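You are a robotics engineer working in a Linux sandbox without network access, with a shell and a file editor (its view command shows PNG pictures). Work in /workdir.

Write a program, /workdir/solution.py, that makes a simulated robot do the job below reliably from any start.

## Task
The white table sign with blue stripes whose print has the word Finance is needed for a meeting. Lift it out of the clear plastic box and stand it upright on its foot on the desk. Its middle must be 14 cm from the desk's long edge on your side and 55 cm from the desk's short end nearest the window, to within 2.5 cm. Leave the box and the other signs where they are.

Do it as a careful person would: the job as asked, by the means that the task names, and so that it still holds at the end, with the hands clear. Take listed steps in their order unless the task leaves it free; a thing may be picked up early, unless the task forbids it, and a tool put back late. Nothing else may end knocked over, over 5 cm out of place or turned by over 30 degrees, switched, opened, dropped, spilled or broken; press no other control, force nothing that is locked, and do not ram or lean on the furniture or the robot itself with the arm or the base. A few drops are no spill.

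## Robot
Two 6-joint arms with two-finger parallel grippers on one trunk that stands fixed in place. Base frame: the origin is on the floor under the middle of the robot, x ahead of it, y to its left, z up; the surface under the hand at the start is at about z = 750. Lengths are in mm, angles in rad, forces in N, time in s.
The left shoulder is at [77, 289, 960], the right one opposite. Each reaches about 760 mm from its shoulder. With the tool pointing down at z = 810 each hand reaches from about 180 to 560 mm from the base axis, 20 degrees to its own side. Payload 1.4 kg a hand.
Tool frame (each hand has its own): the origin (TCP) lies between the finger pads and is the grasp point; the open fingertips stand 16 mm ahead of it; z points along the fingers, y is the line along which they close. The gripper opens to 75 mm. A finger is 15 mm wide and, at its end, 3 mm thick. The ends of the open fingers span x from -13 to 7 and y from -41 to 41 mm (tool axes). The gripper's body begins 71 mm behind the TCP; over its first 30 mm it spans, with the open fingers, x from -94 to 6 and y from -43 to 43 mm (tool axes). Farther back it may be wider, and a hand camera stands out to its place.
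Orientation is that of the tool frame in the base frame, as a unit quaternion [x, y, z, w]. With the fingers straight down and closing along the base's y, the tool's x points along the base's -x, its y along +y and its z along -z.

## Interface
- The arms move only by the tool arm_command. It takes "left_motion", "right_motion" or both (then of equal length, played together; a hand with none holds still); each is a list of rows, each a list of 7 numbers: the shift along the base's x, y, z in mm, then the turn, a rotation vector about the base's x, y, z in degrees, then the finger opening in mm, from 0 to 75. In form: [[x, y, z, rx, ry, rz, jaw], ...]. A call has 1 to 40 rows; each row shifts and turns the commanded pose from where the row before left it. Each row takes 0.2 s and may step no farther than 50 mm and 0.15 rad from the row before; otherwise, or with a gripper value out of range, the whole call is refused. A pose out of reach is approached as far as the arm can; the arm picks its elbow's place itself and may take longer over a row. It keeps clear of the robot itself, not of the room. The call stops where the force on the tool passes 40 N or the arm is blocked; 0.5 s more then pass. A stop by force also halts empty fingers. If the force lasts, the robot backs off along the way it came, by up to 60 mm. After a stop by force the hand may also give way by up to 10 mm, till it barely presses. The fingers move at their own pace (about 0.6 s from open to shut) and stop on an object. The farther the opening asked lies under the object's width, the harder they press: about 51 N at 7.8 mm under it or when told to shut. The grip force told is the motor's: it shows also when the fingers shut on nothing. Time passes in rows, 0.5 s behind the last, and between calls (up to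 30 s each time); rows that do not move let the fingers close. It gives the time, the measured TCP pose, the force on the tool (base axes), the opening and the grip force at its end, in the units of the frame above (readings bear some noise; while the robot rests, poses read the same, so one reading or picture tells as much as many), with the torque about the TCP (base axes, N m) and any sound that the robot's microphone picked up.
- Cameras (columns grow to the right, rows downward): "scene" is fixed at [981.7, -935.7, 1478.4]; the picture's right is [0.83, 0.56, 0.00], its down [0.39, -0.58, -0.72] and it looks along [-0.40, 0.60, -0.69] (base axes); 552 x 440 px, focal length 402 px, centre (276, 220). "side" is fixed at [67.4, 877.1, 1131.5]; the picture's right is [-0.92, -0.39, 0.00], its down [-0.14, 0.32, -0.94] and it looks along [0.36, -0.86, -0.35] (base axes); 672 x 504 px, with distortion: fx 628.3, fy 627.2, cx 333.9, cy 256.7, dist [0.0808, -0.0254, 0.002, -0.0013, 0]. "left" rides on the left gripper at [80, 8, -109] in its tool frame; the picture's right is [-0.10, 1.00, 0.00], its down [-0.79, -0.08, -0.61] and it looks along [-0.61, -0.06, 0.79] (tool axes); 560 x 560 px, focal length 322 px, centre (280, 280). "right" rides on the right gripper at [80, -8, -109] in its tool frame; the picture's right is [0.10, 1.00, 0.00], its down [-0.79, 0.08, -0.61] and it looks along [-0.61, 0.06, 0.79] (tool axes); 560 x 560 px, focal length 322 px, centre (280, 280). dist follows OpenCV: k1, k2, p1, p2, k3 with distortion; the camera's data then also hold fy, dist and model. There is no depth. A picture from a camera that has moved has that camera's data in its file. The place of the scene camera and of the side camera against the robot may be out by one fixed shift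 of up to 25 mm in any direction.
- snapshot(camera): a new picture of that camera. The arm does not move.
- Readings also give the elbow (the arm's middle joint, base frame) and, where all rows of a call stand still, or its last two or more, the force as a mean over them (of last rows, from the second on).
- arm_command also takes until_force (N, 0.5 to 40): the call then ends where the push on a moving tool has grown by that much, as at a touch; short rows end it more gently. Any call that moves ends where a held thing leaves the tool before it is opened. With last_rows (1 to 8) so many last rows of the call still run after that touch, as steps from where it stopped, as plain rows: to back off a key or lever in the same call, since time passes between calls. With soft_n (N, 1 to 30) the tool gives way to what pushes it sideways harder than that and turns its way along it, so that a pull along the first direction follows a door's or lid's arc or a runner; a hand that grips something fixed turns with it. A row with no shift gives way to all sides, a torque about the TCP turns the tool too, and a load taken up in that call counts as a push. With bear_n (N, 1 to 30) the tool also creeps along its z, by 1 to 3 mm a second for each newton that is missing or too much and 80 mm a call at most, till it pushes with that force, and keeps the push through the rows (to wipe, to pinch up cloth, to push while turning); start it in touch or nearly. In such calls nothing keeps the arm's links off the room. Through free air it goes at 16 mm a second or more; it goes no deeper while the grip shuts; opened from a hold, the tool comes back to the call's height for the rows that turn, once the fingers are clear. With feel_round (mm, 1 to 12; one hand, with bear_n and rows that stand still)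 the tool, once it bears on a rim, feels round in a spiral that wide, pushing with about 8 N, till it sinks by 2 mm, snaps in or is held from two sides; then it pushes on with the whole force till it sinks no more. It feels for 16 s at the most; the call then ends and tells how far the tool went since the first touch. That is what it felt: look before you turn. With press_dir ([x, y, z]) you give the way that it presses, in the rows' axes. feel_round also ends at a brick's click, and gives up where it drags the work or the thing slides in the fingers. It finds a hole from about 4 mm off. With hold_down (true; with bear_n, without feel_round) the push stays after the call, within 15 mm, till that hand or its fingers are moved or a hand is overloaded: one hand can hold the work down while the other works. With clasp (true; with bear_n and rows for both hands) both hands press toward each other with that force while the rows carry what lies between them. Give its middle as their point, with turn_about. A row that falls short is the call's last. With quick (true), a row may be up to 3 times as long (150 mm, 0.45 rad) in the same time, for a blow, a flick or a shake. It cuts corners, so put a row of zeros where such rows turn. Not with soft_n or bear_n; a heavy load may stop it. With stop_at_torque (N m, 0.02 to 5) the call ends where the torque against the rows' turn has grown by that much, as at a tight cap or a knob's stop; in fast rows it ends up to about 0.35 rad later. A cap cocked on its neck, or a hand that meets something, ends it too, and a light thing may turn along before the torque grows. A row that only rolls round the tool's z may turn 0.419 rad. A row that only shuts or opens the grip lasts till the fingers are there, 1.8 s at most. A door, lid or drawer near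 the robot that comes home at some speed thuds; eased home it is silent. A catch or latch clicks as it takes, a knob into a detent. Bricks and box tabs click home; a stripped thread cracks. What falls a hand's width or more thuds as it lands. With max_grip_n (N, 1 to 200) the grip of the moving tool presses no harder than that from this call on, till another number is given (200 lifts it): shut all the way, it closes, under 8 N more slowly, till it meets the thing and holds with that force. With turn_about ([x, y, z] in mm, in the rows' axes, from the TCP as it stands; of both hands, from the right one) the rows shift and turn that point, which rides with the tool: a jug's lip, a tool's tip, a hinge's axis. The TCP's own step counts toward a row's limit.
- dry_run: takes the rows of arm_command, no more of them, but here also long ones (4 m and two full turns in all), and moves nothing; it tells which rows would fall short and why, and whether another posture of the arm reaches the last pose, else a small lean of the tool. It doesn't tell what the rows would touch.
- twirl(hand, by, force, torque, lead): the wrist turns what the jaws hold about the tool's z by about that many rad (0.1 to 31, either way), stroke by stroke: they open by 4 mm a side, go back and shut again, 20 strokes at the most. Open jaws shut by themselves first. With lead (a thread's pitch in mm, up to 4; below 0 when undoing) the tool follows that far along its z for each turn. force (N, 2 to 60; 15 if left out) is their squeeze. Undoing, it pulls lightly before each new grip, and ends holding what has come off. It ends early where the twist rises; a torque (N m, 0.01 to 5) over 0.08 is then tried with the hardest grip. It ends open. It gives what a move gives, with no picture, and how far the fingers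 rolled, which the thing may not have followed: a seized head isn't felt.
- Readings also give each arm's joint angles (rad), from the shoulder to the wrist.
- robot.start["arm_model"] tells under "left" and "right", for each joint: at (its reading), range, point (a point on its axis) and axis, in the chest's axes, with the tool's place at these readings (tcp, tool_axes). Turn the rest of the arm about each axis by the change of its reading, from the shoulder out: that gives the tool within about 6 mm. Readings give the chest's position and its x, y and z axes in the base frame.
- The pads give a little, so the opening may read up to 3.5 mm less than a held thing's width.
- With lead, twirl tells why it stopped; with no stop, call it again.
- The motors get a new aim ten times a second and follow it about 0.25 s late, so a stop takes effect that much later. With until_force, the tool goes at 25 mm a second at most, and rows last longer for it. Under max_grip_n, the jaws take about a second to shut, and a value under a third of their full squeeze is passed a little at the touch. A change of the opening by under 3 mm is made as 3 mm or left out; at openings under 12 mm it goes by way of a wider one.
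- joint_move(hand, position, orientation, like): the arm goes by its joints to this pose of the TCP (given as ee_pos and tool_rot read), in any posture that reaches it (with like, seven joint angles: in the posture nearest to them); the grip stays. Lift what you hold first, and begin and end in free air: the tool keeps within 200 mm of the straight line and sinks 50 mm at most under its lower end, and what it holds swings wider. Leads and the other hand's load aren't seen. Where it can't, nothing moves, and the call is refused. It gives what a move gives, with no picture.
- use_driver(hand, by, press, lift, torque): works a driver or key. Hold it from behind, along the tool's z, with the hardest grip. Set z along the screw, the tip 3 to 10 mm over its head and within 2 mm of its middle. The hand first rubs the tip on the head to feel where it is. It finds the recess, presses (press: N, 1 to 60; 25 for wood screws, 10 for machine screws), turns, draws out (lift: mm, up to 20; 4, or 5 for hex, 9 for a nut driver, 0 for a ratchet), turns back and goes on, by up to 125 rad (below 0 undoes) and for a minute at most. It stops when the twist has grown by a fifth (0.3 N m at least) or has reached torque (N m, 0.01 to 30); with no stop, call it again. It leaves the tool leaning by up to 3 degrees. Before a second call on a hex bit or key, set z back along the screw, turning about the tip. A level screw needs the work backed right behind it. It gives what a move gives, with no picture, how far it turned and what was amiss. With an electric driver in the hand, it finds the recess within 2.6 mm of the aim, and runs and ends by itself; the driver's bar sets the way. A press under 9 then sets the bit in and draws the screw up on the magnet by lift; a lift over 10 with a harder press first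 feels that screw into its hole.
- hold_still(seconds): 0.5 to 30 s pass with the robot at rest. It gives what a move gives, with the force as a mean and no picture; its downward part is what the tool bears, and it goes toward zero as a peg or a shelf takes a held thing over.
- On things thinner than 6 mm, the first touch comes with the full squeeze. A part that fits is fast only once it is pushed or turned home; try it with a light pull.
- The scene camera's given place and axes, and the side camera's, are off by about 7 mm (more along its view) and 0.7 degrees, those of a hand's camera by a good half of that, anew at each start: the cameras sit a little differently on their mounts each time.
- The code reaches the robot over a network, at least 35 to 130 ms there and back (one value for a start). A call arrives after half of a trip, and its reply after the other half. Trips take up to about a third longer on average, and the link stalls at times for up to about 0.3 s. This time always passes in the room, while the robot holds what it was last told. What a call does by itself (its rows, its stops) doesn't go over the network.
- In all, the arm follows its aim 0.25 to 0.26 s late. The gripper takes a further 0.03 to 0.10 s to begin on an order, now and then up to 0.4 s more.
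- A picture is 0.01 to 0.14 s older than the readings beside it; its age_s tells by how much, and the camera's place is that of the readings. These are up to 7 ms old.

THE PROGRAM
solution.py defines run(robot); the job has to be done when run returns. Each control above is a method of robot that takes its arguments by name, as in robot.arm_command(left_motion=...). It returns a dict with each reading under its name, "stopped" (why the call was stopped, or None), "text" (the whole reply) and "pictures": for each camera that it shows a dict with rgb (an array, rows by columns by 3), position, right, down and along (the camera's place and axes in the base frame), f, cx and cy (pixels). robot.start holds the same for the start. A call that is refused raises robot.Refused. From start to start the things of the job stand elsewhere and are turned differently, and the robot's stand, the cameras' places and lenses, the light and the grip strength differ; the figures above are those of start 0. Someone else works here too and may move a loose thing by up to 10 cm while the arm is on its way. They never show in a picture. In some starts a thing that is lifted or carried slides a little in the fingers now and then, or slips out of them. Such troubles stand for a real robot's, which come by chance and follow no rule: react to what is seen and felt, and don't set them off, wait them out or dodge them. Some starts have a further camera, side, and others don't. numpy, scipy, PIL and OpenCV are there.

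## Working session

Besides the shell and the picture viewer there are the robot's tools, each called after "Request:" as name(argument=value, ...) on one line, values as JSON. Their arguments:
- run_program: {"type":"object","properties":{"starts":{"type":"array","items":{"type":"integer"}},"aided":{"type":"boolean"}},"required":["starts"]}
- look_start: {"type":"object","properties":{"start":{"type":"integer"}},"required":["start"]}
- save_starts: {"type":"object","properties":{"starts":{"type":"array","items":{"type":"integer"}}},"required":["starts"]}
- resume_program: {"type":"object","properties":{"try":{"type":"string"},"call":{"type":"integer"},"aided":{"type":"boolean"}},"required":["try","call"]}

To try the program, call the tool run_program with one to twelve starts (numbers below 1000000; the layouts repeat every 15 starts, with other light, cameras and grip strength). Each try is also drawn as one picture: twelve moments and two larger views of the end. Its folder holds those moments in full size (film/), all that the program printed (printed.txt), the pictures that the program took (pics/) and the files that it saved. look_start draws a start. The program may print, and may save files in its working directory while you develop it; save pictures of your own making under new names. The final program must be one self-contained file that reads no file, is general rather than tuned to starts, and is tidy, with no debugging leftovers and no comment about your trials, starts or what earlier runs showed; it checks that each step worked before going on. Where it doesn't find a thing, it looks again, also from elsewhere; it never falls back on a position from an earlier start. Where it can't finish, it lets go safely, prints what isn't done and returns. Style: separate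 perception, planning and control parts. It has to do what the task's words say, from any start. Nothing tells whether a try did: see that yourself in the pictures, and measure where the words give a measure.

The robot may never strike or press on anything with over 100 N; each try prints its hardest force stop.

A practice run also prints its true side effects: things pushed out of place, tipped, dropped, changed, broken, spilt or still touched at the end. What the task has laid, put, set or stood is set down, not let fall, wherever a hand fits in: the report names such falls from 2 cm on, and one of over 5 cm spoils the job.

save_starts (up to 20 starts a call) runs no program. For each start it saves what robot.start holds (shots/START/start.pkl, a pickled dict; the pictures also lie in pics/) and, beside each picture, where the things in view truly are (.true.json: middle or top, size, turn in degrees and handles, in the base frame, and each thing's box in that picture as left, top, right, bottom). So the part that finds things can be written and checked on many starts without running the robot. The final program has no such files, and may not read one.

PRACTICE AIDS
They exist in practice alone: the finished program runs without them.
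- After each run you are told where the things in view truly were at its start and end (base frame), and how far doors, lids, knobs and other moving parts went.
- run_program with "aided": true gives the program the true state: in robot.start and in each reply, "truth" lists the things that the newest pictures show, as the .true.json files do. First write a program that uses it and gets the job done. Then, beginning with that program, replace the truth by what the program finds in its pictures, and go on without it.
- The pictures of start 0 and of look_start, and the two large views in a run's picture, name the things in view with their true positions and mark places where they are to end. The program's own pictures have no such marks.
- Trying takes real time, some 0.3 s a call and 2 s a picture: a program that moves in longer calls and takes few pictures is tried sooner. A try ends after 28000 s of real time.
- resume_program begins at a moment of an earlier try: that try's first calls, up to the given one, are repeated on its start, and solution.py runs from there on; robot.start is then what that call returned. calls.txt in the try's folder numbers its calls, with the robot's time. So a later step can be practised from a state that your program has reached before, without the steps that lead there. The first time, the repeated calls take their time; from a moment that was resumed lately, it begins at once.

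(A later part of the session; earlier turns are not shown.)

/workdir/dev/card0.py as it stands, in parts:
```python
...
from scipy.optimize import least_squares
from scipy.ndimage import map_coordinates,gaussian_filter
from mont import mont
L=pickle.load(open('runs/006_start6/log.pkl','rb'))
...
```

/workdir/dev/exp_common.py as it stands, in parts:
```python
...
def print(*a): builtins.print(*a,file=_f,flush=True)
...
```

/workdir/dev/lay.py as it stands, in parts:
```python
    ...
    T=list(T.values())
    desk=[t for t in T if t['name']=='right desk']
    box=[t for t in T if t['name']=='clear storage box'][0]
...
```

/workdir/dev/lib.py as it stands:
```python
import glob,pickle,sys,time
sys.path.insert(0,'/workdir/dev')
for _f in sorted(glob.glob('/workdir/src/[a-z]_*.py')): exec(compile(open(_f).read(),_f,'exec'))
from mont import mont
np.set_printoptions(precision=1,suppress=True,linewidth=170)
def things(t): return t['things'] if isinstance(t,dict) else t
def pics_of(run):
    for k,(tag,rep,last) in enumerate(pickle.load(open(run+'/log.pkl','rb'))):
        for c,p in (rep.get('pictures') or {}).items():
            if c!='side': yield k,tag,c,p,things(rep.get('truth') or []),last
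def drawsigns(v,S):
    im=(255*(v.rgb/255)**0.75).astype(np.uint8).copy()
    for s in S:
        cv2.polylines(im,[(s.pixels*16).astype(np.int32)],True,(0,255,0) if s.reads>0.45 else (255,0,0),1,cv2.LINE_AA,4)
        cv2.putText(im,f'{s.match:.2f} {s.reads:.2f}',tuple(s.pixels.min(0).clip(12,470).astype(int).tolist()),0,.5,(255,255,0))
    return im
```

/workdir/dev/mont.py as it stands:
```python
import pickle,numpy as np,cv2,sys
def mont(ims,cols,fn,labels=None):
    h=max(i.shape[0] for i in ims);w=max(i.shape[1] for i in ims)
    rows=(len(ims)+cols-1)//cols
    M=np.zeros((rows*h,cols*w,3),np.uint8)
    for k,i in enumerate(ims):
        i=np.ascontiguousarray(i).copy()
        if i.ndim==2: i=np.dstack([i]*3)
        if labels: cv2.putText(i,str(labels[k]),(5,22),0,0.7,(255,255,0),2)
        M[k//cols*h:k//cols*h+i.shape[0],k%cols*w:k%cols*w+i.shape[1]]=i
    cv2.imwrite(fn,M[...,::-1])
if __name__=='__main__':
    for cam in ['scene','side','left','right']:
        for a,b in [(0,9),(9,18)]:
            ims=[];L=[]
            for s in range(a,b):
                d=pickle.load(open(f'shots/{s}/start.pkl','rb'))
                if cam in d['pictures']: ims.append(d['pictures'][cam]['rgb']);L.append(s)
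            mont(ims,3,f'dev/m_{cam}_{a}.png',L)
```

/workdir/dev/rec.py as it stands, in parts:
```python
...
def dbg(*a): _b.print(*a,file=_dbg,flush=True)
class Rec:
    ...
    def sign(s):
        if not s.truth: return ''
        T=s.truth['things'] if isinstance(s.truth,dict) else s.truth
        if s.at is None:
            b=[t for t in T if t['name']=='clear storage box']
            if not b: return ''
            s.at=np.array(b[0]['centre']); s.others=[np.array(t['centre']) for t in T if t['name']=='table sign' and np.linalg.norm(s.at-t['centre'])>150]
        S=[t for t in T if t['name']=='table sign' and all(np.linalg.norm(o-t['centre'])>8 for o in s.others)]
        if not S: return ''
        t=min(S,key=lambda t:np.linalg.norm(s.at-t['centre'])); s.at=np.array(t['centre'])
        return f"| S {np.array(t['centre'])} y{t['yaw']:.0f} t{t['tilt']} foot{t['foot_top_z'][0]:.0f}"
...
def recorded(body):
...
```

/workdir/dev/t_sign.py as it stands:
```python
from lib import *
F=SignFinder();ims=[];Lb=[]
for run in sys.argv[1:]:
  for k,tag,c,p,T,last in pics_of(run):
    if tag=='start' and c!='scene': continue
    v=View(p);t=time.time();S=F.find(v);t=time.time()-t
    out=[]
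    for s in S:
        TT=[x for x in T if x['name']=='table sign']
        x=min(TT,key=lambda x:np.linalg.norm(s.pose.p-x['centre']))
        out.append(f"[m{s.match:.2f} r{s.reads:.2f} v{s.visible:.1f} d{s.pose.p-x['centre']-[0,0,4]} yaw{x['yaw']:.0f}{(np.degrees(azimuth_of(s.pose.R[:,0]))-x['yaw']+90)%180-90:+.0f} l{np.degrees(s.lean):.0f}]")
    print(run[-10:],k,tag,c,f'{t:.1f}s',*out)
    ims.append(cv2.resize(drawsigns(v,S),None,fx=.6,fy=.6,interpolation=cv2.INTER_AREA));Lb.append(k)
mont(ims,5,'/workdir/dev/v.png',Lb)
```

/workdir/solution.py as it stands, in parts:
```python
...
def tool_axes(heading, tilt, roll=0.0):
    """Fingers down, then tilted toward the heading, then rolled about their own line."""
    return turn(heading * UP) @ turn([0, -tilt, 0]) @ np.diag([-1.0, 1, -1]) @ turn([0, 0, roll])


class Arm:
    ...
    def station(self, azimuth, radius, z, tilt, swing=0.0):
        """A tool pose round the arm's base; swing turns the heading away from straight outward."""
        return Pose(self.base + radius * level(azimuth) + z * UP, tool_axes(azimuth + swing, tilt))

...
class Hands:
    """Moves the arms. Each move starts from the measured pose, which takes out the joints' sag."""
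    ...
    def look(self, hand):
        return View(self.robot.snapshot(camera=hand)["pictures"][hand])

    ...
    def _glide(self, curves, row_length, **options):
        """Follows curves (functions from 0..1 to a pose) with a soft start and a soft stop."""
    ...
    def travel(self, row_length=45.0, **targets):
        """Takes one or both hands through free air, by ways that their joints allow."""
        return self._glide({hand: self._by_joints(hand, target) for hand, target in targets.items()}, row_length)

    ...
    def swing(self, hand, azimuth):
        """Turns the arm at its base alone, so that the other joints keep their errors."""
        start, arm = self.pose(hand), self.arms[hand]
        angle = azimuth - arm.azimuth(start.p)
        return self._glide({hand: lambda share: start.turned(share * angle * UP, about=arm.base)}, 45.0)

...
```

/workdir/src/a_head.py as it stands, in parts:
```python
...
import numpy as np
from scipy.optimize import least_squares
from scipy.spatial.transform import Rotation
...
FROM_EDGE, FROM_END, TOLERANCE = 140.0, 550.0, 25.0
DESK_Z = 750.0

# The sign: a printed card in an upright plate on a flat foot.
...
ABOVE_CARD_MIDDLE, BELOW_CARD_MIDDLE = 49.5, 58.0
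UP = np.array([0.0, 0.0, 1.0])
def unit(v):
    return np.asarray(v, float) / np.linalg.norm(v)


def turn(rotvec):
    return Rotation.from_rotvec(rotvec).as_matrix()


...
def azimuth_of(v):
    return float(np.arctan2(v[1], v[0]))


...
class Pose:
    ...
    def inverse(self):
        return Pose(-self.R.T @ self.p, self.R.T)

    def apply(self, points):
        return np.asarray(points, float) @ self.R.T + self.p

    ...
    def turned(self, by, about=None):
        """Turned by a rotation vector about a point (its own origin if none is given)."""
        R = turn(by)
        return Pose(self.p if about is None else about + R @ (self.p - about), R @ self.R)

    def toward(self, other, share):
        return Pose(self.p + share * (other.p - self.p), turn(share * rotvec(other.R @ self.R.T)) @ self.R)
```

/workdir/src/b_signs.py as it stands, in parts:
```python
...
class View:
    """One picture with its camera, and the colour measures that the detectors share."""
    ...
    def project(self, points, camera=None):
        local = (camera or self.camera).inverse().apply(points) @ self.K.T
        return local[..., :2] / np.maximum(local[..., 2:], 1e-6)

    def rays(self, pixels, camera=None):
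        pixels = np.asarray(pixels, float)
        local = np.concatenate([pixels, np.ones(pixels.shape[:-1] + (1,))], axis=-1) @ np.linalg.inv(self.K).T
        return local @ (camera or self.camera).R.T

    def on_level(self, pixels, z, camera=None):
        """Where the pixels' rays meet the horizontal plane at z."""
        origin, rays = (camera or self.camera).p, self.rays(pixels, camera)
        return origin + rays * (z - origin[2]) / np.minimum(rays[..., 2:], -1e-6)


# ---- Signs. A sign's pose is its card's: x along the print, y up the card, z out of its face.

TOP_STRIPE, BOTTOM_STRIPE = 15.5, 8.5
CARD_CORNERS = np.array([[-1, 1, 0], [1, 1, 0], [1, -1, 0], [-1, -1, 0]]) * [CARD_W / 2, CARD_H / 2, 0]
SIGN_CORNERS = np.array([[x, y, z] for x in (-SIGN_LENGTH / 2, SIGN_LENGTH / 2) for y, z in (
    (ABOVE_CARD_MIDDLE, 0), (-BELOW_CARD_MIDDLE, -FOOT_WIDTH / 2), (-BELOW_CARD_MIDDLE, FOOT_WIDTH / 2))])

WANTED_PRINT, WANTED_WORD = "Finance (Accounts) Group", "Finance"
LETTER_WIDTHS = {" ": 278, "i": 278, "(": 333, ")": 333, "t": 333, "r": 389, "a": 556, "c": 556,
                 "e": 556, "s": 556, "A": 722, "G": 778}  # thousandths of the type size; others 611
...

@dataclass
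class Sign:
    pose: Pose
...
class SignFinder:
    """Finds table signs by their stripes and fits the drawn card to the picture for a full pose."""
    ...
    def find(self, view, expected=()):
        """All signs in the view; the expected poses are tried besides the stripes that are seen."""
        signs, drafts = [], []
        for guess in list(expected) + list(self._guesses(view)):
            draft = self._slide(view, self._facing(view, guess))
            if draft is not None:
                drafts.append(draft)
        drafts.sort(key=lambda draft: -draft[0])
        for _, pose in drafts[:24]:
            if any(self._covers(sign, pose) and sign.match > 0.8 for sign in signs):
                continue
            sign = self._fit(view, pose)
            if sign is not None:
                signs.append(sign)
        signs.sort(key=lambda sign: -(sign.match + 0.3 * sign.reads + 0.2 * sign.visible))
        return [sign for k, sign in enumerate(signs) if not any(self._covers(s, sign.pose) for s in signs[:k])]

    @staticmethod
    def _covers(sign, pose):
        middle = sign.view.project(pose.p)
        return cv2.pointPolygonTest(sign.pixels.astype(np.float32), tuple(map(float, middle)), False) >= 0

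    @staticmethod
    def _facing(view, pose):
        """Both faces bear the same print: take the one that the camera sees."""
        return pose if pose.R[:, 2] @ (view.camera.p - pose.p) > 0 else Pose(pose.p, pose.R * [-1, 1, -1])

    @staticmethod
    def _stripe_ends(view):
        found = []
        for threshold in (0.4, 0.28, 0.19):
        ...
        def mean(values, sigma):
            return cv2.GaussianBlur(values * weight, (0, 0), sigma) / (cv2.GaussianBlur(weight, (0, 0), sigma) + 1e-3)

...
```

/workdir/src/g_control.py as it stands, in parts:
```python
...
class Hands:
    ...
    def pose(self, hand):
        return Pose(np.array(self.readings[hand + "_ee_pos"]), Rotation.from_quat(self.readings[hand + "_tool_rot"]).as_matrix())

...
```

```bash
cd /workdir && cat runs/008_start0/dbg.txt | cut -c1-170; cd dev; python3 t_sign.py ../runs/008_start0
```

```text
  1 go l t 1.5 n 3 d [ 0.   0.  70.9] at [ 314.1  118.1 1020. ] F [-3.3, 2.2, -2.4] w 0.0  REACH | S [570.  72. 808.] y0 t0 foot754
  1 go r t 1.5 n 3 d [ 0.   0.  71.2] at [ 386.7 -262.4 1015.3] F [-5.3, -0.9, -2.9] w 0.0  REACH | S [570.  72. 808.] y0 t0 foot754
  2 go/travel l t 4.7 n 12 d [ 66.3 279.7  50. ] at [ 379.5  396.9 1065.5] F [1.8, -0.2, -1.2] w 0.0   | S [570.  72. 808.] y0 t0 foot754
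  2 go/travel r t 4.7 n 12 d [-185.3  130.8   24.7] at [ 201.2 -131.9 1041.2] F [1.2, 1.3, 1.7] w 0.0   | S [570.  72. 808.] y0 t0 foot754
  3 survey snapshot {'camera': 'left'}
  4 sweep snapshot {'camera': 'right'}
  5 sweep r t 7.0 n 7 d [ 65.2 -93.1   0. ] at [ 263.9 -224.2 1040.2] F [-0.2, 0.0, 0.1] w 0.0   | S [570.  72. 808.] y0 t0 foot754
  6 sweep snapshot {'camera': 'right'}
  7 sweep r t 9.2 n 7 d [  10.4 -113.7    0. ] at [ 275.  -337.  1038.8] F [0.2, 1.2, -0.4] w 0.0   | S [570.  72. 808.] y0 t0 foot754
  8 sweep snapshot {'camera': 'right'}
  9 sweep r t 11.4 n 7 d [ -47.9 -103.4    0. ] at [ 228.8 -440.1 1040.1] F [0.8, 0.6, 0.2] w 0.0   | S [570.  72. 808.] y0 t0 foot754
 10 sweep snapshot {'camera': 'right'}
 11 sweep r t 13.5 n 7 d [-93.8 -66.1   0. ] at [ 136.1 -509.5 1041.4] F [1.1, -1.6, 1.9] w 0.0   | S [570.  72. 808.] y0 t0 foot754
 12 sweep snapshot {'camera': 'right'}
[-1.218, -0.192, 0.0, 1.737, 1.377, 1.576, 0.005]
 13 look40 l t 17.4 n 15 d [ 129.1 -329.5 -114.8] at [508.1  68.4 959.9] F [1.3, -1.4, 1.4] w 0.0   | S [570.  72. 808.] y0 t0 foot754
 14 look40 snapshot {'camera': 'left'}
 15 look-40 l t 21.8 n 18 d [ 0.5 -0.9 -8.9] at [509.7  65.7 941.3] F [4.1, -2.1, 1.1] w 0.0   | S [570.  72. 808.] y0 t0 foot754
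 16 look-40 snapshot {'camera': 'left'}
 17 back r t 25.1 n 13 d [143.3 170.5   0. ] at [ 275.7 -336.8 1039.4] F [-0.4, -1.9, 0.6] w 0.0   | S [570.  72. 808.] y0 t0 foot754
 18 back snapshot {'camera': 'right'}
008_start0 0 start scene 0.1s [m0.86 r0.47 v1.0 d[-11.7  12.6  19. ] yaw0-0 l2] [m0.58 r-0.10 v1.0 d[15.6 11.5 95.4] yaw0-13 l112]
008_start0 3 survey left 0.0s [m0.91 r0.67 v1.0 d[-3.5 -5.  -6.9] yaw0-1 l1]
008_start0 4 sweep right 0.1s [m0.86 r-0.06 v1.0 d[48.9 36.1 11.4] yaw0+6 l2] [m0.61 r0.14 v0.8 d[160.2 139.6   5.8] yaw0+10 l97]
008_start0 6 sweep right 0.2s [m0.92 r0.54 v1.0 d[ 84.7 580.8   8.6] yaw0-76 l5] [m0.93 r0.19 v0.9 d[ 222.9 -447.9   19.1] yaw0-68 l3]
008_start0 8 sweep right 0.1s [m0.94 r0.38 v1.0 d[ 13.5 -14.4  16.3] yaw174+1 l3] [m0.73 r0.12 v0.9 d[  61.3 -134.1  -24.4] yaw174-6 l112]
008_start0 10 sweep right 0.2s [m0.92 r0.22 v0.9 d[326.2 173.3  -2.7] yaw174-62 l6]
008_start0 12 sweep right 0.0s
008_start0 14 look40 left 0.0s
008_start0 16 look-40 left 0.0s
008_start0 18 back right 0.1s [m0.93 r0.42 v1.0 d[ 14.4 -12.7  17.3] yaw174+1 l3] [m0.71 r0.06 v1.0 d[  63.  -134.   -24.6] yaw174-6 l113]
```

View /workdir/dev/v.png

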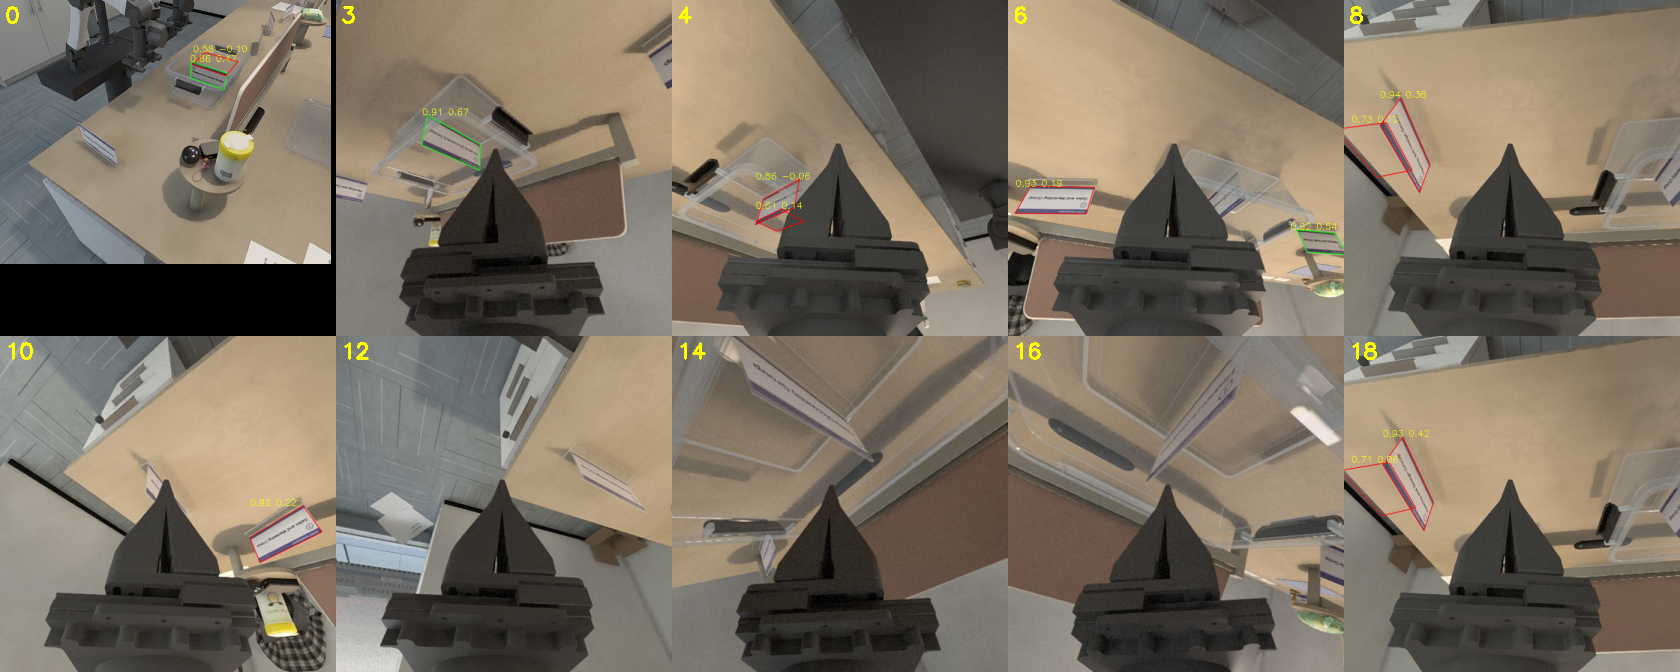

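```bash
cd /workdir/dev && cat > t_look.py <<'E'
from lib import *
F=SignFinder();ims=[];Lb=[]
for run in sys.argv[1:]:
  exp=[]
  for k,tag,c,p,T,last in pics_of(run):
    if not(tag=='survey' or tag.startswith('look')): continue
    v=View(p);t=time.time();S=F.find(v,exp);t=time.time()-t
    out=[]
    for s in S:
        TT=[x for x in T if x['name']=='table sign']
        x=min(TT,key=lambda x:np.linalg.norm(s.pose.p-x['centre']))
        out.append(f"[m{s.match:.2f} r{s.reads:.2f} v{s.visible:.1f} d{s.pose.p-x['centre']-[0,0,4]} yaw{(np.degrees(azimuth_of(s.pose.R[:,0]))-x['yaw']+90)%180-90:+.1f} l{np.degrees(s.lean):.0f}]")
    if tag=='survey': exp=[s.pose for s in S if s.reads>.5]
    print(run[-10:],k,tag,f'{t:.1f}s',*out)
    ims.append(drawsigns(v,S)[:300]);Lb.append(f'{run[-2:]} {k}')
mont(ims,3,'/workdir/dev/v.png',Lb)
E
python3 t_look.py ../runs/008_start0
```

```text
008_start0 3 survey 0.1s [m0.91 r0.67 v1.0 d[-3.5 -5.  -6.9] yaw-0.5 l1]
008_start0 14 look40 0.0s [m0.87 r0.60 v1.0 d[ 0.1 -8.   2.1] yaw-0.4 l0]
008_start0 16 look-40 0.1s [m0.73 r0.62 v1.0 d[ 9.6 -1.   2.1] yaw+0.4 l1]
```

View /workdir/dev/v.png

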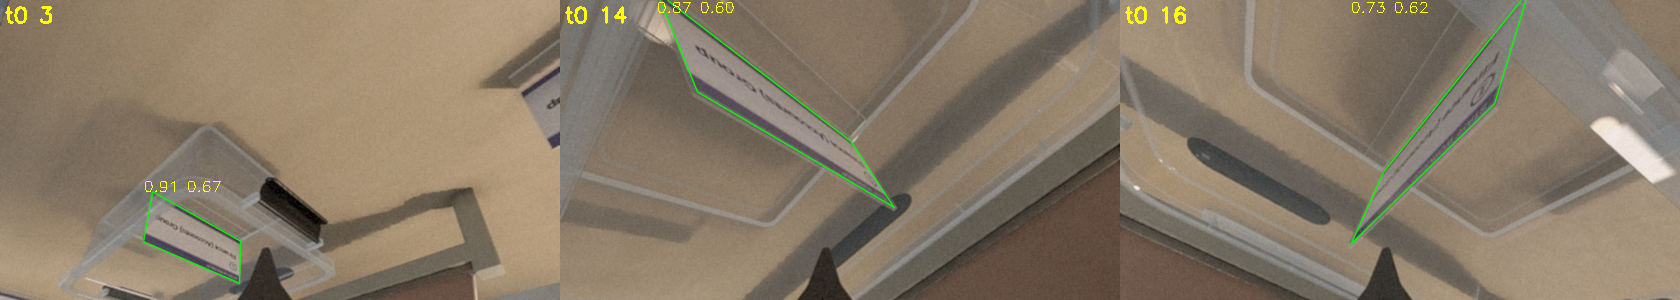

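```bash
cd /workdir && python3 - <<'E'
s=open('src/a_head.py').read()
s=s.replace("DESK_Z = 750.0\n","DESK_Z, DESK_THICKNESS = 750.0, 25.0\n")
open('src/a_head.py','w').write(s)
s=open('src/b_signs.py').read()
s=s.replace('''        return origin + rays * (z - origin[2]) / np.minimum(rays[..., 2:], -1e-6)
''','''        return origin + rays * (z - origin[2]) / np.minimum(rays[..., 2:], -1e-6)

    def shows(self, pixels):
        """Which pixels lie in the picture and beside the hand's own shut fingers."""
        across, down = np.moveaxis((pixels - self.K[:2, 2]) / self.K[0, 0], -1, 0)
        inside = np.all((pixels >= 2) & (pixels <= np.array(self.grey.shape[::-1]) - 3), axis=-1)
        return inside & (down < np.minimum(1.2 * np.abs(across) - 0.22, 0.3))

    @staticmethod
    def sample(image, pixels):
        return map_coordinates(image, np.moveaxis(pixels[..., ::-1], -1, 0), order=1, mode="nearest")
''')
s=s.replace('''@dataclass
class Sign:''','''CARD_ON_STAND = Pose(BELOW_CARD_MIDDLE * UP, np.array([[1.0, 0, 0], [0, 0, -1], [0, 1, 0]]))


def stand_at(point, heading):
    """The frame under the middle of an upright sign's foot: x along the sign, z up."""
    return Pose(np.array(point, float), turn(heading * UP))


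@dataclass
class Sign:''')
open('src/b_signs.py','w').write(s)
s=open('src/a_head.py').read()
s=s.replace("from scipy.optimize","from scipy.ndimage import map_coordinates\nfrom scipy.optimize")
open('src/a_head.py','w').write(s)
E
cat > src/c_desk.py <<'E'


# ---- The desk. Its frame lies at the near corner by the window, which is on the robot's right:
# x leads inward from the long edge (border 0), y inward from the short end (border 1).

def colour_steps(view):
    """Pixels where warm wood gives way to something cooler, and the way toward the wood."""
    tint = cv2.GaussianBlur(view.rgb[..., 0] - view.rgb[..., 2], (0, 0), 1.3) * 1000 / np.median(view.grey[:200])
    across, down = (cv2.Sobel(tint, cv2.CV_32F, *order) for order in ((1, 0), (0, 1)))
    rows, columns = np.nonzero(cv2.Canny(across.astype(np.int16), down.astype(np.int16), 50, 100, L2gradient=True))
    pixels = np.column_stack([columns, rows]).astype(float)
    inward = np.column_stack([across[rows, columns], down[rows, columns]])
    inward /= np.linalg.norm(inward, axis=1, keepdims=True)
    inner, outer = (view.sample(view.warm, pixels + reach * inward) for reach in (4, -4))
    keep = (inner - outer > 0.1) & view.shows(pixels)
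    return pixels[keep], inward[keep]


def straight_runs(pixels, count=4):
    """The longest straight rows among the pixels, each as its two ends."""
    random = np.random.default_rng(0)
    for _ in range(count):
        if len(pixels) < 50:
            return
        first, second = pixels[random.integers(len(pixels), size=(2, 300))]
        normals = (second - first)[:, ::-1] * [1, -1]
        normals /= np.linalg.norm(normals, axis=1, keepdims=True) + 1e-9
        near = np.abs(normals @ pixels.T - (normals * first).sum(axis=1, keepdims=True)) < 1.2
        members = near[np.argmax(near.sum(axis=1) * normals.any(axis=1))]
        for _ in range(3):
            middle = pixels[members].mean(axis=0)
            along, normal = np.linalg.svd(pixels[members] - middle, full_matrices=False)[2]
            members = np.abs((pixels - middle) @ normal) < 1.3
        if members.sum() < 50:
            return
        yield middle + np.outer(np.percentile((pixels[members] - middle) @ along, [8, 92]), along)
        pixels = pixels[~members]


def ends_the_desk(view, ends, border):
    """Whether there is wood all along the inner side of this line and none beyond it."""
    first, second = view.on_level(ends, DESK_Z)
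    inward = unit(np.cross(UP, second - first))
    inward *= np.sign(inward[border])

    def warmth(distances, overhang):
        along = first + np.outer(np.linspace(-overhang, 1 + overhang, 30), second - first)
        pixels = view.project(along + np.multiply.outer(distances, inward)[:, None]).reshape(-1, 2)
        return view.sample(view.warm, pixels[view.shows(pixels)])

    inner, outer = warmth(np.arange(15, 100, 10), 0), warmth(-np.arange(15, 260, 10), 0.3)
    if min(len(inner), len(outer)) < 30:
        return False
    between = np.median(inner) - 0.1
    return np.mean(outer > between) < 0.15 and np.mean(inner > between) > 0.7 and np.median(inner) > 0.05


def desk_borders(view):
    """The desk's borders in this view, as (border, two pixels on it)."""
    pixels, inward = colour_steps(view)
    points = view.on_level(pixels, DESK_Z)
    along = view.on_level(pixels + inward[:, ::-1] * [1, -1], DESK_Z) - points
    onto = view.on_level(pixels + inward, DESK_Z) - points
    near = np.linalg.norm(points - view.camera.p, axis=1) < 1000
    for border in (0, 1):
        runs_along = np.abs(along[:, border]) < 0.6 * np.abs(along[:, 1 - border])
        faces_inward = np.cross(along, onto)[:, 2] * along[:, 1 - border] * (2 * border - 1) > 0
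        for ends in straight_runs(pixels[near & runs_along & faces_inward]):
            if ends_the_desk(view, ends, border):
                yield border, ends
                break


class DeskSurvey:
    """Measures the desk and the signs on it from pictures between which only an arm's base turned.

    A hand's camera lies degrees away from where it is read, but in one posture that error stays.
    It is found together with the desk: its borders are straight and square, and signs of known
    size stand upright on it.
    """

    SHARED_SPREAD = np.array([5, 5, 6, 0.06, 0.06, 0.06])
    OWN_SPREAD = np.array([0.003, 0.003, 0.003, 0.006])

    def __init__(self, pivot):
        self.pivot = pivot
        self.views, self.borders, self.sightings = [], [], []
        self.corner, self.shared = np.zeros(3), np.zeros(6)
        self.own, self.stands = np.zeros((0, 4)), np.zeros((0, 4))
        self.complete = False

    @property
    def desk(self):
        return stand_at([*self.corner[:2], DESK_Z], self.corner[2])

    @property
    def goal(self):
        return self.desk.apply([FROM_EDGE, FROM_END, 0])

    def add(self, pictures):
        """Takes in (view, standing signs) pairs between which nothing on the desk has moved."""
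        first = len(self.stands)
        for view, signs in pictures:
            self.views.append(view)
            self.own = np.vstack([self.own, np.zeros(4)])
            self.borders += [(view, border, ends) for border, ends in desk_borders(view)]
            for sign in signs:
                place = self.locate(sign)
                gaps = np.linalg.norm(self.stands[first:, :2] - place.p[:2], axis=1)
                if not np.any(gaps < 80):
                    self.stands = np.vstack([self.stands, [*place.p[:2], 0, azimuth_of(place.R[:, 0])]])
                self.sightings.append((sign, first + np.argmin(gaps) if np.any(gaps < 80) else len(self.stands) - 1))
        if all(self._marks(border) for border in (0, 1)):
            self._adjust()

    def camera(self, view):
        own = self.own[self.views.index(view)]
        camera = view.camera @ Pose(self.shared[:3], turn(self.shared[3:] + own[:3]))
        return camera.turned(own[3] * UP, about=self.pivot)

    def locate(self, sign):
        """The card's pose with the error of the camera taken out."""
        return self.camera(sign.view) @ sign.view.camera.inverse() @ sign.pose

    def stand_of(self, sign):
        """The adjusted place of a sign that was taken in as standing."""
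        return self._stand(next(index for seen, index in self.sightings if seen is sign))

    def _stand(self, index):
        x, y, rise, heading = self.stands[index]
        return stand_at([x, y, DESK_Z + rise], heading)

    def _marks(self, border):
        return [view.on_level(ends, DESK_Z)[:, border].mean() for view, which, ends in self.borders if which == border]

    def _border_errors(self, view, camera, border, ends):
        """Pixels from the seen line to the modelled one. From outside, the board's lower edge is seen."""
        desk = self.desk
        outside = desk.inverse().apply(camera.p)[border] < 0
        normal = camera.R.T @ unit(np.cross(desk.p - outside * DESK_THICKNESS * UP - camera.p, desk.R[:, 1 - border]))
        return view.rays(ends, Pose(np.zeros(3), np.eye(3))) @ normal * view.K[0, 0] / np.linalg.norm(normal[:2])

    def _errors(self, values):
        self.corner, self.shared, own, stands = np.split(values, np.cumsum([3, 6, self.own.size]))
        self.own, self.stands = own.reshape(-1, 4), stands.reshape(-1, 4)
        cameras = {view: self.camera(view) for view in self.views}
        errors = [self._border_errors(view, cameras[view], border, ends) / 0.7 for view, border, ends in self.borders]
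        for sign, index in self.sightings:
            camera = cameras[sign.view]
            card = facing(camera, self._stand(index) @ CARD_ON_STAND)
            errors.append((sign.view.project(card.apply(CARD_CORNERS), camera) - sign.pixels).ravel() / 1.0)
        errors += [self.shared / self.SHARED_SPREAD, (self.own / self.OWN_SPREAD).ravel(), self.stands[:, 2] / 1.0]
        return np.concatenate(errors)

    def _adjust(self):
        if not self.complete:
            self.corner = np.array([np.median(self._marks(0)), np.median(self._marks(1)), 0])
        values = np.concatenate([self.corner, self.shared, self.own.ravel(), self.stands.ravel()])
        for loss in ("soft_l1", "cauchy"):
            values = least_squares(self._errors, values, loss=loss, f_scale=2.0, x_scale="jac", ftol=1e-4, max_nfev=30).x
        self._errors(values)
        agreed = [border for view, border, ends in self.borders
                  if np.abs(self._border_errors(view, self.camera(view), border, ends)).max() < 3]
        self.complete = agreed.count(0) >= 2 and agreed.count(1) >= 2
E
python3 - <<'E'
s=open('/workdir/src/b_signs.py').read()
s=s.replace('''    @staticmethod
    def _facing(view, pose):
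        """Both faces bear the same print: take the one that the camera sees."""
        return pose if pose.R[:, 2] @ (view.camera.p - pose.p) > 0 else Pose(pose.p, pose.R * [-1, 1, -1])

''','')
s=s.replace("self._facing(view, guess)","facing(view.camera, guess)")
s=s.replace('''@dataclass
class Sign:''','''def facing(camera, card):
    """Both faces bear the same print: this gives the one that the camera sees."""
    return card if card.R[:, 2] @ (camera.p - card.p) > 0 else Pose(card.p, card.R * [-1, 1, -1])


@dataclass
class Sign:''')
open('/workdir/src/b_signs.py','w').write(s)
E
cat > dev/t_desk.py <<'E'
from lib import *
F=SignFinder();ims=[];Lb=[]
for run in sys.argv[1:]:
    P=[];TT={}
    for k,tag,c,p,T,last in pics_of(run):
        for t in T: TT[(t['name'],tuple(t.get('centre',t.get('top',[0]))))]=t
        if c!='right' or tag not in('sweep',): continue
        v=View(p);S=[s for s in F.find(v) if s.match>.76 and s.lean<.25];P.append((v,S))
    goal=np.array([t for t in TT.values() if t['name']=='right desk'][0]['top'])+[-150,-70,0]
    D=DeskSurvey(np.array([60,-300,0.]));t=time.time();D.add(P)
    print(run,f'{time.time()-t:.1f}s',D.complete,'goal err',D.goal-goal,'yaw',np.degrees(D.corner[2]).round(2),'shared',D.shared[:3],np.degrees(D.shared[3:]))
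    for v,b,e in D.borders: print('  ',D.views.index(v),b,D._border_errors(v,D.camera(v),b,e),v.on_level(e,750)[:,:2].ravel())
    for s,i in D.sightings:
        x=min([t for t in TT.values() if t['name']=='table sign'],key=lambda t:np.linalg.norm(D.stands[i,:2]-t['centre'][:2]))
        cam=D.camera(s.view); e=s.view.project(facing(cam,D._stand(i)@CARD_ON_STAND).apply(CARD_CORNERS),cam)-s.pixels
        print('  S',D.views.index(s.view),i,x['centre'],'rel err',D.desk.inverse().apply(D._stand(i).p)[:2]-(x['centre']-goal+[140,550,0])[:2],e.ravel())
    for v,S in P:
        im=drawsigns(v,S)
        for vv,b,e in D.borders:
            if vv is v: cv2.line(im,*[tuple(x) for x in (e*16).astype(int).tolist()],(0,255,255) if b else (255,0,255),1,cv2.LINE_AA,4)
        ims.append(cv2.resize(im[:420],None,fx=.7,fy=.7,interpolation=cv2.INTER_AREA));Lb.append(run[-2:])
mont(ims,5,'/workdir/dev/v.png',Lb)
E
cd dev && python3 t_desk.py ../runs/008_start0
```

```text
../runs/008_start0 0.5s True goal err [-0.  -9.3  0. ] yaw -0.99 shared [ 1.7  1.  -8.4] [2.5 0.1 2.9]
   0 0 [ 0.3 -0.1] [ 270.  -203.7  261.   510.8]
   1 0 [-0.3  0.2] [ 270.9 -307.7  263.6  141. ]
   2 0 [-0. -0.] [ 258.4 -131.4  268.6 -588.5]
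   2 1 [-0.4  0.4] [ 486.7 -796.9  722.8 -806.6]
   3 0 [-0.1  0.2] [ 247.  -363.   257.4 -722.1]
   3 1 [0.  0.1] [ 277.2 -802.1  457.2 -802.5]
   4 0 [-0.   0.1] [ 229.  -437.1  237.6 -667.3]
  S 0 0 [570.0, 72.0, 808.0] rel err [27.7 25.9] [ 1.  -1.8  0.1  7.8 -0.5  8.  -0.6  0.3]
  S 1 1 [570.0, 72.0, 808.0] rel err [ 84.5 600.9] [-0.6 -0.2 -0.5 -0.2  0.6  0.2  0.6  0. ]
  S 1 2 [761.0, -377.0, 804.0] rel err [-2.6  3.5] [-0.8 -0.1 -1.   0.1  0.9  0.2  0.7 -0.4]
  S 2 3 [446.0, -569.0, 804.0] rel err [-4.5  1.7] [-0.1  0.1 -0.1 -0.6  0.2  0.4  0.1  0.5]
  S 3 2 [761.0, -377.0, 804.0] rel err [-2.6  3.5] [-0.6  1.  -0.8  0.   1.1 -0.5  1.2 -0.4]
```

View /workdir/dev/v.png

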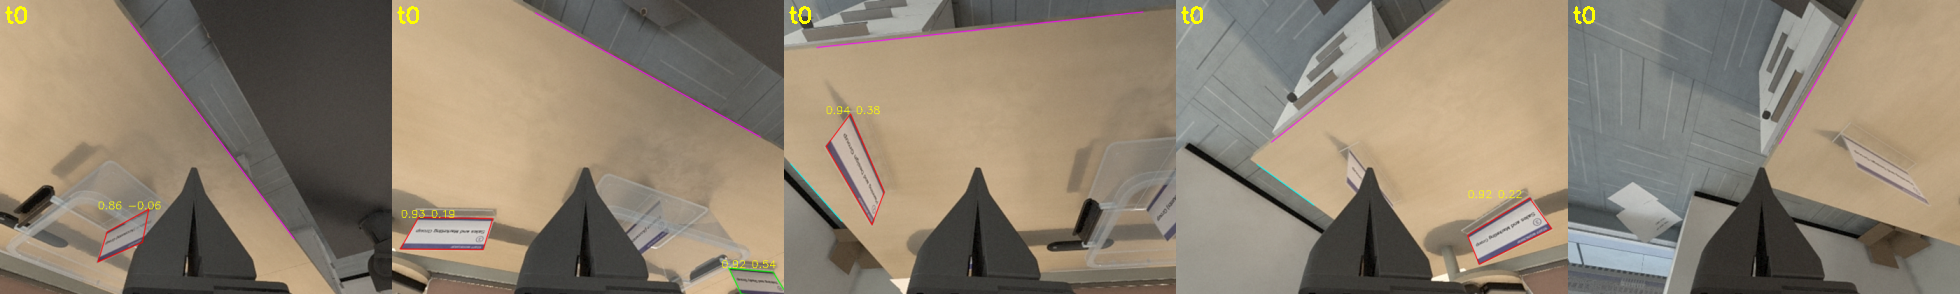

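```bash
cd /workdir/dev && python3 -c "
from lib import *
ims=[]
for k,tag,c,p,T,last in pics_of('../runs/008_start0'):
    if tag!='sweep': continue
    v=View(p)
    for b,e in desk_borders(v):
        if k not in(6,8,10): continue
        for s in (.2,.8):
            m=e[0]+s*(e[1]-e[0]); x0,y0=np.clip((m-20).astype(int),0,520)
            im=cv2.resize(v.rgb[y0:y0+40,x0:x0+40].astype(np.uint8),None,fx=6,fy=6,interpolation=cv2.INTER_NEAREST)
            cv2.line(im,*[tuple(((x-[x0,y0]+.5)*6).astype(int).tolist()) for x in e],(255,0,255),1); ims.append(im)
mont(ims,5,'/workdir/dev/v.png',['']*len(ims))
"
```

```text
(no output)
```

View /workdir/dev/v.png

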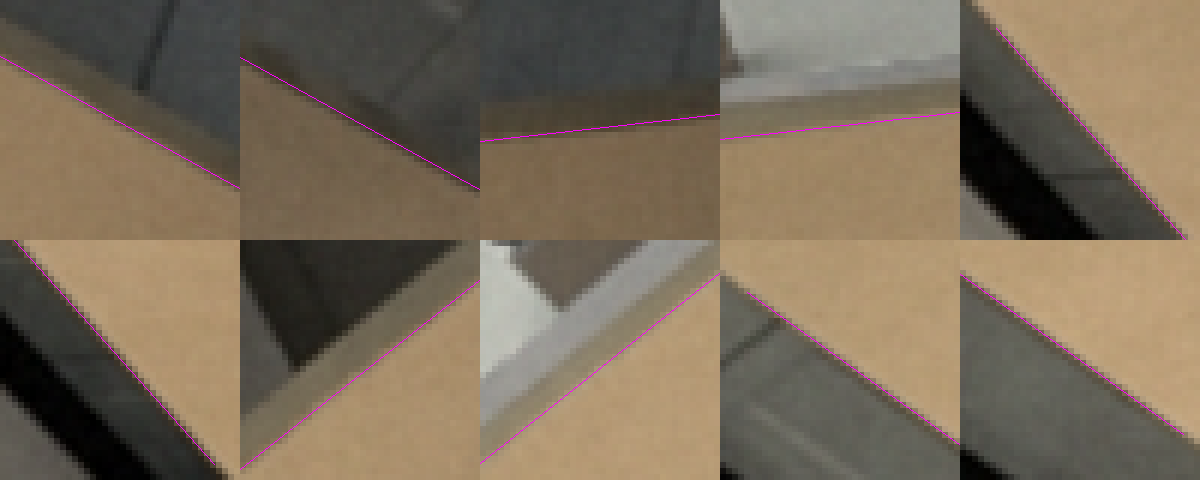

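```bash
cd /workdir && python3 - <<'E'
s=open('src/a_head.py').read()
s=s.replace("DESK_Z, DESK_THICKNESS = 750.0, 25.0\n","DESK_Z = 750.0\n")
open('src/a_head.py','w').write(s)
s=open('src/c_desk.py').read()
s=s.replace("for reach in (4, -4))","for reach in (5, -9))")
s=s.replace('''        for ends in straight_runs(pixels[near & runs_along & faces_inward]):
            if ends_the_desk(view, ends, border):
                yield border, ends
                break
''','''        runs = [ends for ends in straight_runs(pixels[near & runs_along & faces_inward]) if ends_the_desk(view, ends, border)]
        if runs:
            yield border, top_edge(view, runs, border)
''')
s=s.replace('''def desk_borders(view):''','''def top_edge(view, runs, border):
    """The board's side shows as a narrow band: of the lines next to the longest, take the inner one."""
    first, second = view.on_level(runs[0], DESK_Z)
    inward = unit(np.cross(UP, second - first))
    depths = [(view.on_level(ends, DESK_Z) - first) @ inward * np.sign(inward[border]) for ends in runs]
    return runs[np.argmax([depth.mean() if depth.max() < 14 and np.ptp(depth) < 4 else -1 for depth in depths])]


def desk_borders(view):''')
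s=s.replace('''        """Pixels from the seen line to the modelled one. From outside, the board's lower edge is seen."""
        desk = self.desk
        outside = desk.inverse().apply(camera.p)[border] < 0
        normal = camera.R.T @ unit(np.cross(desk.p - outside * DESK_THICKNESS * UP - camera.p, desk.R[:, 1 - border]))
''','''        """Pixels from the seen line to the modelled one."""
        desk = self.desk
        normal = camera.R.T @ unit(np.cross(desk.p - camera.p, desk.R[:, 1 - border]))
''')
open('src/c_desk.py','w').write(s)
E
cd dev && python3 t_desk.py ../runs/008_start0; cd ..; cat > dev/exp6.py <<'E'
def go(r):
    H=Hands(r); d=np.radians; L,R=H.arms['left'],H.arms['right']
    H.jaw={'left':0,'right':0}
    H._glide({h:(lambda s,p=H.pose(h):p.toward(Pose(p.p*[1,1,0]+1020*UP,tool_axes(0,d(12))),s)) for h in H.arms},45)
    H.travel(left=L.station(d(17),335,1070,d(26),d(-52)),right=R.station(d(35),220,1040,d(13)))
    r.tag='survey'; v=H.look('left')
    r.tag='sweep'
    for a in (35,10,-15,-35,-55):
        if a!=35: H.swing('right',d(a))
        H.look('right')
    S=[s for s in SignFinder().find(v) if s.reads>0.5 and s.match>.76]
    if not S: dbg('NOT FOUND'); return
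    p=S[0].pose; yaw=(azimuth_of(p.R[:,0])+np.pi/2)%np.pi-np.pi/2
    r.tag='look'
    H.travel(left=Pose(p.p*[1,1,0]+[-75,55,985],tool_axes(yaw-d(36),d(26)))); H.look('left')
    r.tag='look2'
    H.travel(left=Pose(p.p*[1,1,0]+[-75,-55,985],tool_axes(yaw+d(36),d(26)))); H.look('left')
run=recorded(go)
E
cat src/[a-z]_*.py dev/rec.py dev/exp6.py > solution.py
```

```text
../runs/008_start0 0.7s True goal err [ -7.9 -10.8   0. ] yaw -1.39 shared [  2.4  -0.1 -11.2] [ 2.6 -0.2  3.1]
   0 0 [ 0.1 -0.1] [ 270.  -203.7  261.   510.8]
   1 0 [-0.2 -0. ] [ 270.9 -307.7  263.6  141. ]
   2 0 [0.1 0.1] [ 258.4 -131.4  268.6 -588.5]
   2 1 [-0.3  0.2] [ 486.1 -796.9  707.9 -805.9]
   3 0 [ 0.  -0.1] [ 247.  -363.   257.4 -722.1]
   3 1 [0.1 0.1] [ 277.2 -802.1  457.2 -802.5]
   4 0 [-0.2  0.1] [ 229.  -437.1  237.6 -667.3]
  S 0 0 [570.0, 72.0, 808.0] rel err [35.2 23.5] [ 1.  -2.   0.   7.3 -0.5  7.7 -0.6  0.3]
  S 1 1 [570.0, 72.0, 808.0] rel err [ 89.2 601.7] [-0.6 -0.3 -0.5 -0.2  0.6  0.2  0.6  0.1]
  S 1 2 [761.0, -377.0, 804.0] rel err [3.1 3.6] [-0.6 -0.1 -0.8  0.   1.1  0.3  0.9 -0.3]
  S 2 3 [446.0, -569.0, 804.0] rel err [0.7 1.9] [-0.2  0.1 -0.2 -0.8  0.2  0.5  0.2  0.6]
  S 3 2 [761.0, -377.0, 804.0] rel err [3.1 3.6] [-0.8  1.  -1.   0.   1.  -0.5  1.1 -0.4]
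```

Request:
run_program(starts=[1,2,3,4,6,9], aided=true)

```text
start 1: the program ran to its end; ended at 17 s after 16 calls; force stops 0; side effects: none; picture: runs/009_start1/film.png
truly, at the start (base frame, mm): table sign middle [520.0, 238.0, 808.0], turned 0.0 degrees; right desk top [490.0, -130.0, 750.0], turned -90.0 degrees; left latch of the clear box middle [517.0, 448.0, 860.0], turned to 158.0 degrees (shut 0.0, open 158.0); right latch of the clear box middle [521.0, 32.0, 860.0], turned to 158.0 degrees (shut 0.0, open 158.0); table sign middle [600.0, 650.0, 804.0], turned -76.0 degrees; table sign middle [396.0, -403.0, 804.0], turned 174.0 degrees; clear storage box middle [519.0, 240.0, 822.0], turned -89.0 degrees
truly, at the end (base frame, mm): table sign middle [520.0, 238.0, 808.0], turned 0.0 degrees; right desk top [490.0, -130.0, 750.0], turned -90.0 degrees; clear storage box middle [519.0, 240.0, 822.0], turned -89.0 degrees; right latch of the clear box middle [521.0, 32.0, 860.0], turned to 158.0 degrees (shut 0.0, open 158.0); left latch of the clear box middle [517.0, 448.0, 860.0], turned to 158.0 degrees (shut 0.0, open 158.0); table sign middle [396.0, -403.0, 804.0], turned 174.0 degrees
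truly, parts that move: left latch of the clear box turns from 0 (shut) to 158 (open) degrees: 158 at the start, 158 to 158 on the way, 158 at the end; right latch of the clear box turns from 0 (shut) to 158 (open) degrees: 158 at the start, 158 to 158 on the way, 158 at the end

start 2: the program ran to its end; ended at 17 s after 16 calls; force stops 0; side effects: none; picture: runs/009_start2/film.png
truly, at the start (base frame, mm): table sign middle [473.0, 219.0, 808.0], turned 0.0 degrees; right desk top [540.0, -80.0, 750.0], turned -90.0 degrees; left latch of the clear box middle [470.0, 429.0, 860.0], turned to 158.0 degrees (shut 0.0, open 158.0); right latch of the clear box middle [474.0, 13.0, 860.0], turned to 158.0 degrees (shut 0.0, open 158.0); clear storage box middle [472.0, 221.0, 822.0], turned -89.0 degrees; table sign middle [349.0, -421.0, 804.0], turned 174.0 degrees; table sign middle [650.0, 700.0, 804.0], turned -76.0 degrees
truly, at the end (base frame, mm): table sign middle [473.0, 219.0, 808.0], turned 0.0 degrees; right desk top [540.0, -80.0, 750.0], turned -90.0 degrees; clear storage box middle [472.0, 221.0, 822.0], turned -89.0 degrees; right latch of the clear box middle [474.0, 13.0, 860.0], turned to 158.0 degrees (shut 0.0, open 158.0); left latch of the clear box middle [470.0, 429.0, 860.0], turned to 158.0 degrees (shut 0.0, open 158.0); table sign middle [349.0, -421.0, 804.0], turned 174.0 degrees
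truly, parts that move: left latch of the clear box turns from 0 (shut) to 158 (open) degrees: 158 at the start, 158 to 158 on the way, 158 at the end; right latch of the clear box turns from 0 (shut) to 158 (open) degrees: 158 at the start, 158 to 158 on the way, 158 at the end

start 3: the program ran to its end; ended at 12 s after 12 calls; force stops 0; side effects: none; picture: runs/009_start3/film.png
truly, at the start (base frame, mm): table sign middle [520.0, 326.0, 808.0], turned 0.0 degrees; right desk top [490.0, -80.0, 750.0], turned -90.0 degrees; left latch of the clear box middle [517.0, 536.0, 860.0], turned to 158.0 degrees (shut 0.0, open 158.0); right latch of the clear box middle [521.0, 120.0, 860.0], turned to 158.0 degrees (shut 0.0, open 158.0); clear storage box middle [519.0, 328.0, 822.0], turned -89.0 degrees; table sign middle [396.0, -315.0, 804.0], turned 174.0 degrees; table sign middle [600.0, 700.0, 804.0], turned -76.0 degrees
truly, at the end (base frame, mm): table sign middle [520.0, 326.0, 808.0], turned 0.0 degrees; right desk top [490.0, -80.0, 750.0], turned -90.0 degrees; left latch of the clear box middle [517.0, 536.0, 860.0], turned to 158.0 degrees (shut 0.0, open 158.0); clear storage box middle [519.0, 328.0, 822.0], turned -89.0 degrees; table sign middle [396.0, -315.0, 804.0], turned 174.0 degrees; right latch of the clear box middle [521.0, 120.0, 860.0], turned to 158.0 degrees (shut 0.0, open 158.0)
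truly, parts that move: left latch of the clear box turns from 0 (shut) to 158 (open) degrees: 158 at the start, 158 to 158 on the way, 158 at the end; right latch of the clear box turns from 0 (shut) to 158 (open) degrees: 158 at the start, 158 to 158 on the way, 158 at the end

start 4: the program ran to its end; ended at 18 s after 16 calls; force stops 0; side effects: none; picture: runs/009_start4/film.png
truly, at the start (base frame, mm): table sign middle [620.0, 242.0, 808.0], turned 0.0 degrees; right desk top [590.0, -180.0, 750.0], turned -90.0 degrees; table sign middle [496.0, -399.0, 804.0], turned 174.0 degrees; left latch of the clear box middle [617.0, 452.0, 860.0], turned to 158.0 degrees (shut 0.0, open 158.0); right latch of the clear box middle [621.0, 36.0, 860.0], turned to 158.0 degrees (shut 0.0, open 158.0); table sign middle [700.0, 600.0, 804.0], turned -76.0 degrees; clear storage box middle [619.0, 244.0, 822.0], turned -89.0 degrees
truly, at the end (base frame, mm): table sign middle [620.0, 242.0, 808.0], turned 0.0 degrees; right desk top [590.0, -180.0, 750.0], turned -90.0 degrees; clear storage box middle [619.0, 244.0, 822.0], turned -89.0 degrees; right latch of the clear box middle [621.0, 36.0, 860.0], turned to 158.0 degrees (shut 0.0, open 158.0); left latch of the clear box middle [617.0, 452.0, 860.0], turned to 158.0 degrees (shut 0.0, open 158.0); table sign middle [496.0, -399.0, 804.0], turned 174.0 degrees
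truly, parts that move: left latch of the clear box turns from 0 (shut) to 158 (open) degrees: 158 at the start, 158 to 158 on the way, 158 at the end; right latch of the clear box turns from 0 (shut) to 158 (open) degrees: 158 at the start, 158 to 158 on the way, 158 at the end

start 6: the program ran to its end; ended at 19 s after 16 calls; force stops 0; side effects: none; picture: runs/009_start6/film.png
truly, at the start (base frame, mm): table sign middle [520.0, 212.0, 808.0], turned 0.0 degrees; right desk top [490.0, -180.0, 750.0], turned -90.0 degrees; left latch of the clear box middle [517.0, 422.0, 860.0], turned to 158.0 degrees (shut 0.0, open 158.0); right latch of the clear box middle [521.0, 6.0, 860.0], turned to 158.0 degrees (shut 0.0, open 158.0); table sign middle [396.0, -429.0, 804.0], turned 174.0 degrees; clear storage box middle [519.0, 214.0, 822.0], turned -89.0 degrees; table sign middle [600.0, 600.0, 804.0], turned -76.0 degrees
truly, at the end (base frame, mm): table sign middle [520.0, 212.0, 808.0], turned 0.0 degrees; right desk top [490.0, -180.0, 750.0], turned -90.0 degrees; clear storage box middle [519.0, 214.0, 822.0], turned -89.0 degrees; right latch of the clear box middle [521.0, 6.0, 860.0], turned to 158.0 degrees (shut 0.0, open 158.0); left latch of the clear box middle [517.0, 422.0, 860.0], turned to 158.0 degrees (shut 0.0, open 158.0); table sign middle [396.0, -429.0, 804.0], turned 174.0 degrees
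truly, parts that move: left latch of the clear box turns from 0 (shut) to 158 (open) degrees: 158 at the start, 158 to 158 on the way, 158 at the end; right latch of the clear box turns from 0 (shut) to 158 (open) degrees: 158 at the start, 158 to 158 on the way, 158 at the end

start 9: the program ran to its end; ended at 11 s after 12 calls; force stops 0; side effects: none; picture: runs/009_start9/film.png
truly, at the start (base frame, mm): table sign middle [520.0, 338.0, 808.0], turned 0.0 degrees; right desk top [490.0, -80.0, 750.0], turned -90.0 degrees; clear storage box middle [519.0, 340.0, 822.0], turned -89.0 degrees; right latch of the clear box middle [521.0, 132.0, 860.0], turned to 158.0 degrees (shut 0.0, open 158.0); left latch of the clear box middle [517.0, 548.0, 860.0], turned to 158.0 degrees (shut 0.0, open 158.0); table sign middle [396.0, -303.0, 804.0], turned 174.0 degrees
truly, at the end (base frame, mm): table sign middle [520.0, 338.0, 808.0], turned 0.0 degrees; right desk top [490.0, -80.0, 750.0], turned -90.0 degrees; clear storage box middle [519.0, 340.0, 822.0], turned -89.0 degrees; left latch of the clear box middle [517.0, 548.0, 860.0], turned to 158.0 degrees (shut 0.0, open 158.0); right latch of the clear box middle [521.0, 132.0, 860.0], turned to 158.0 degrees (shut 0.0, open 158.0); table sign middle [396.0, -303.0, 804.0], turned 174.0 degrees
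truly, parts that move: right latch of the clear box turns from 0 (shut) to 158 (open) degrees: 158 at the start, 158 to 158 on the way, 158 at the end; left latch of the clear box turns from 0 (shut) to 158 (open) degrees: 158 at the start, 158 to 158 on the way, 158 at the end
```

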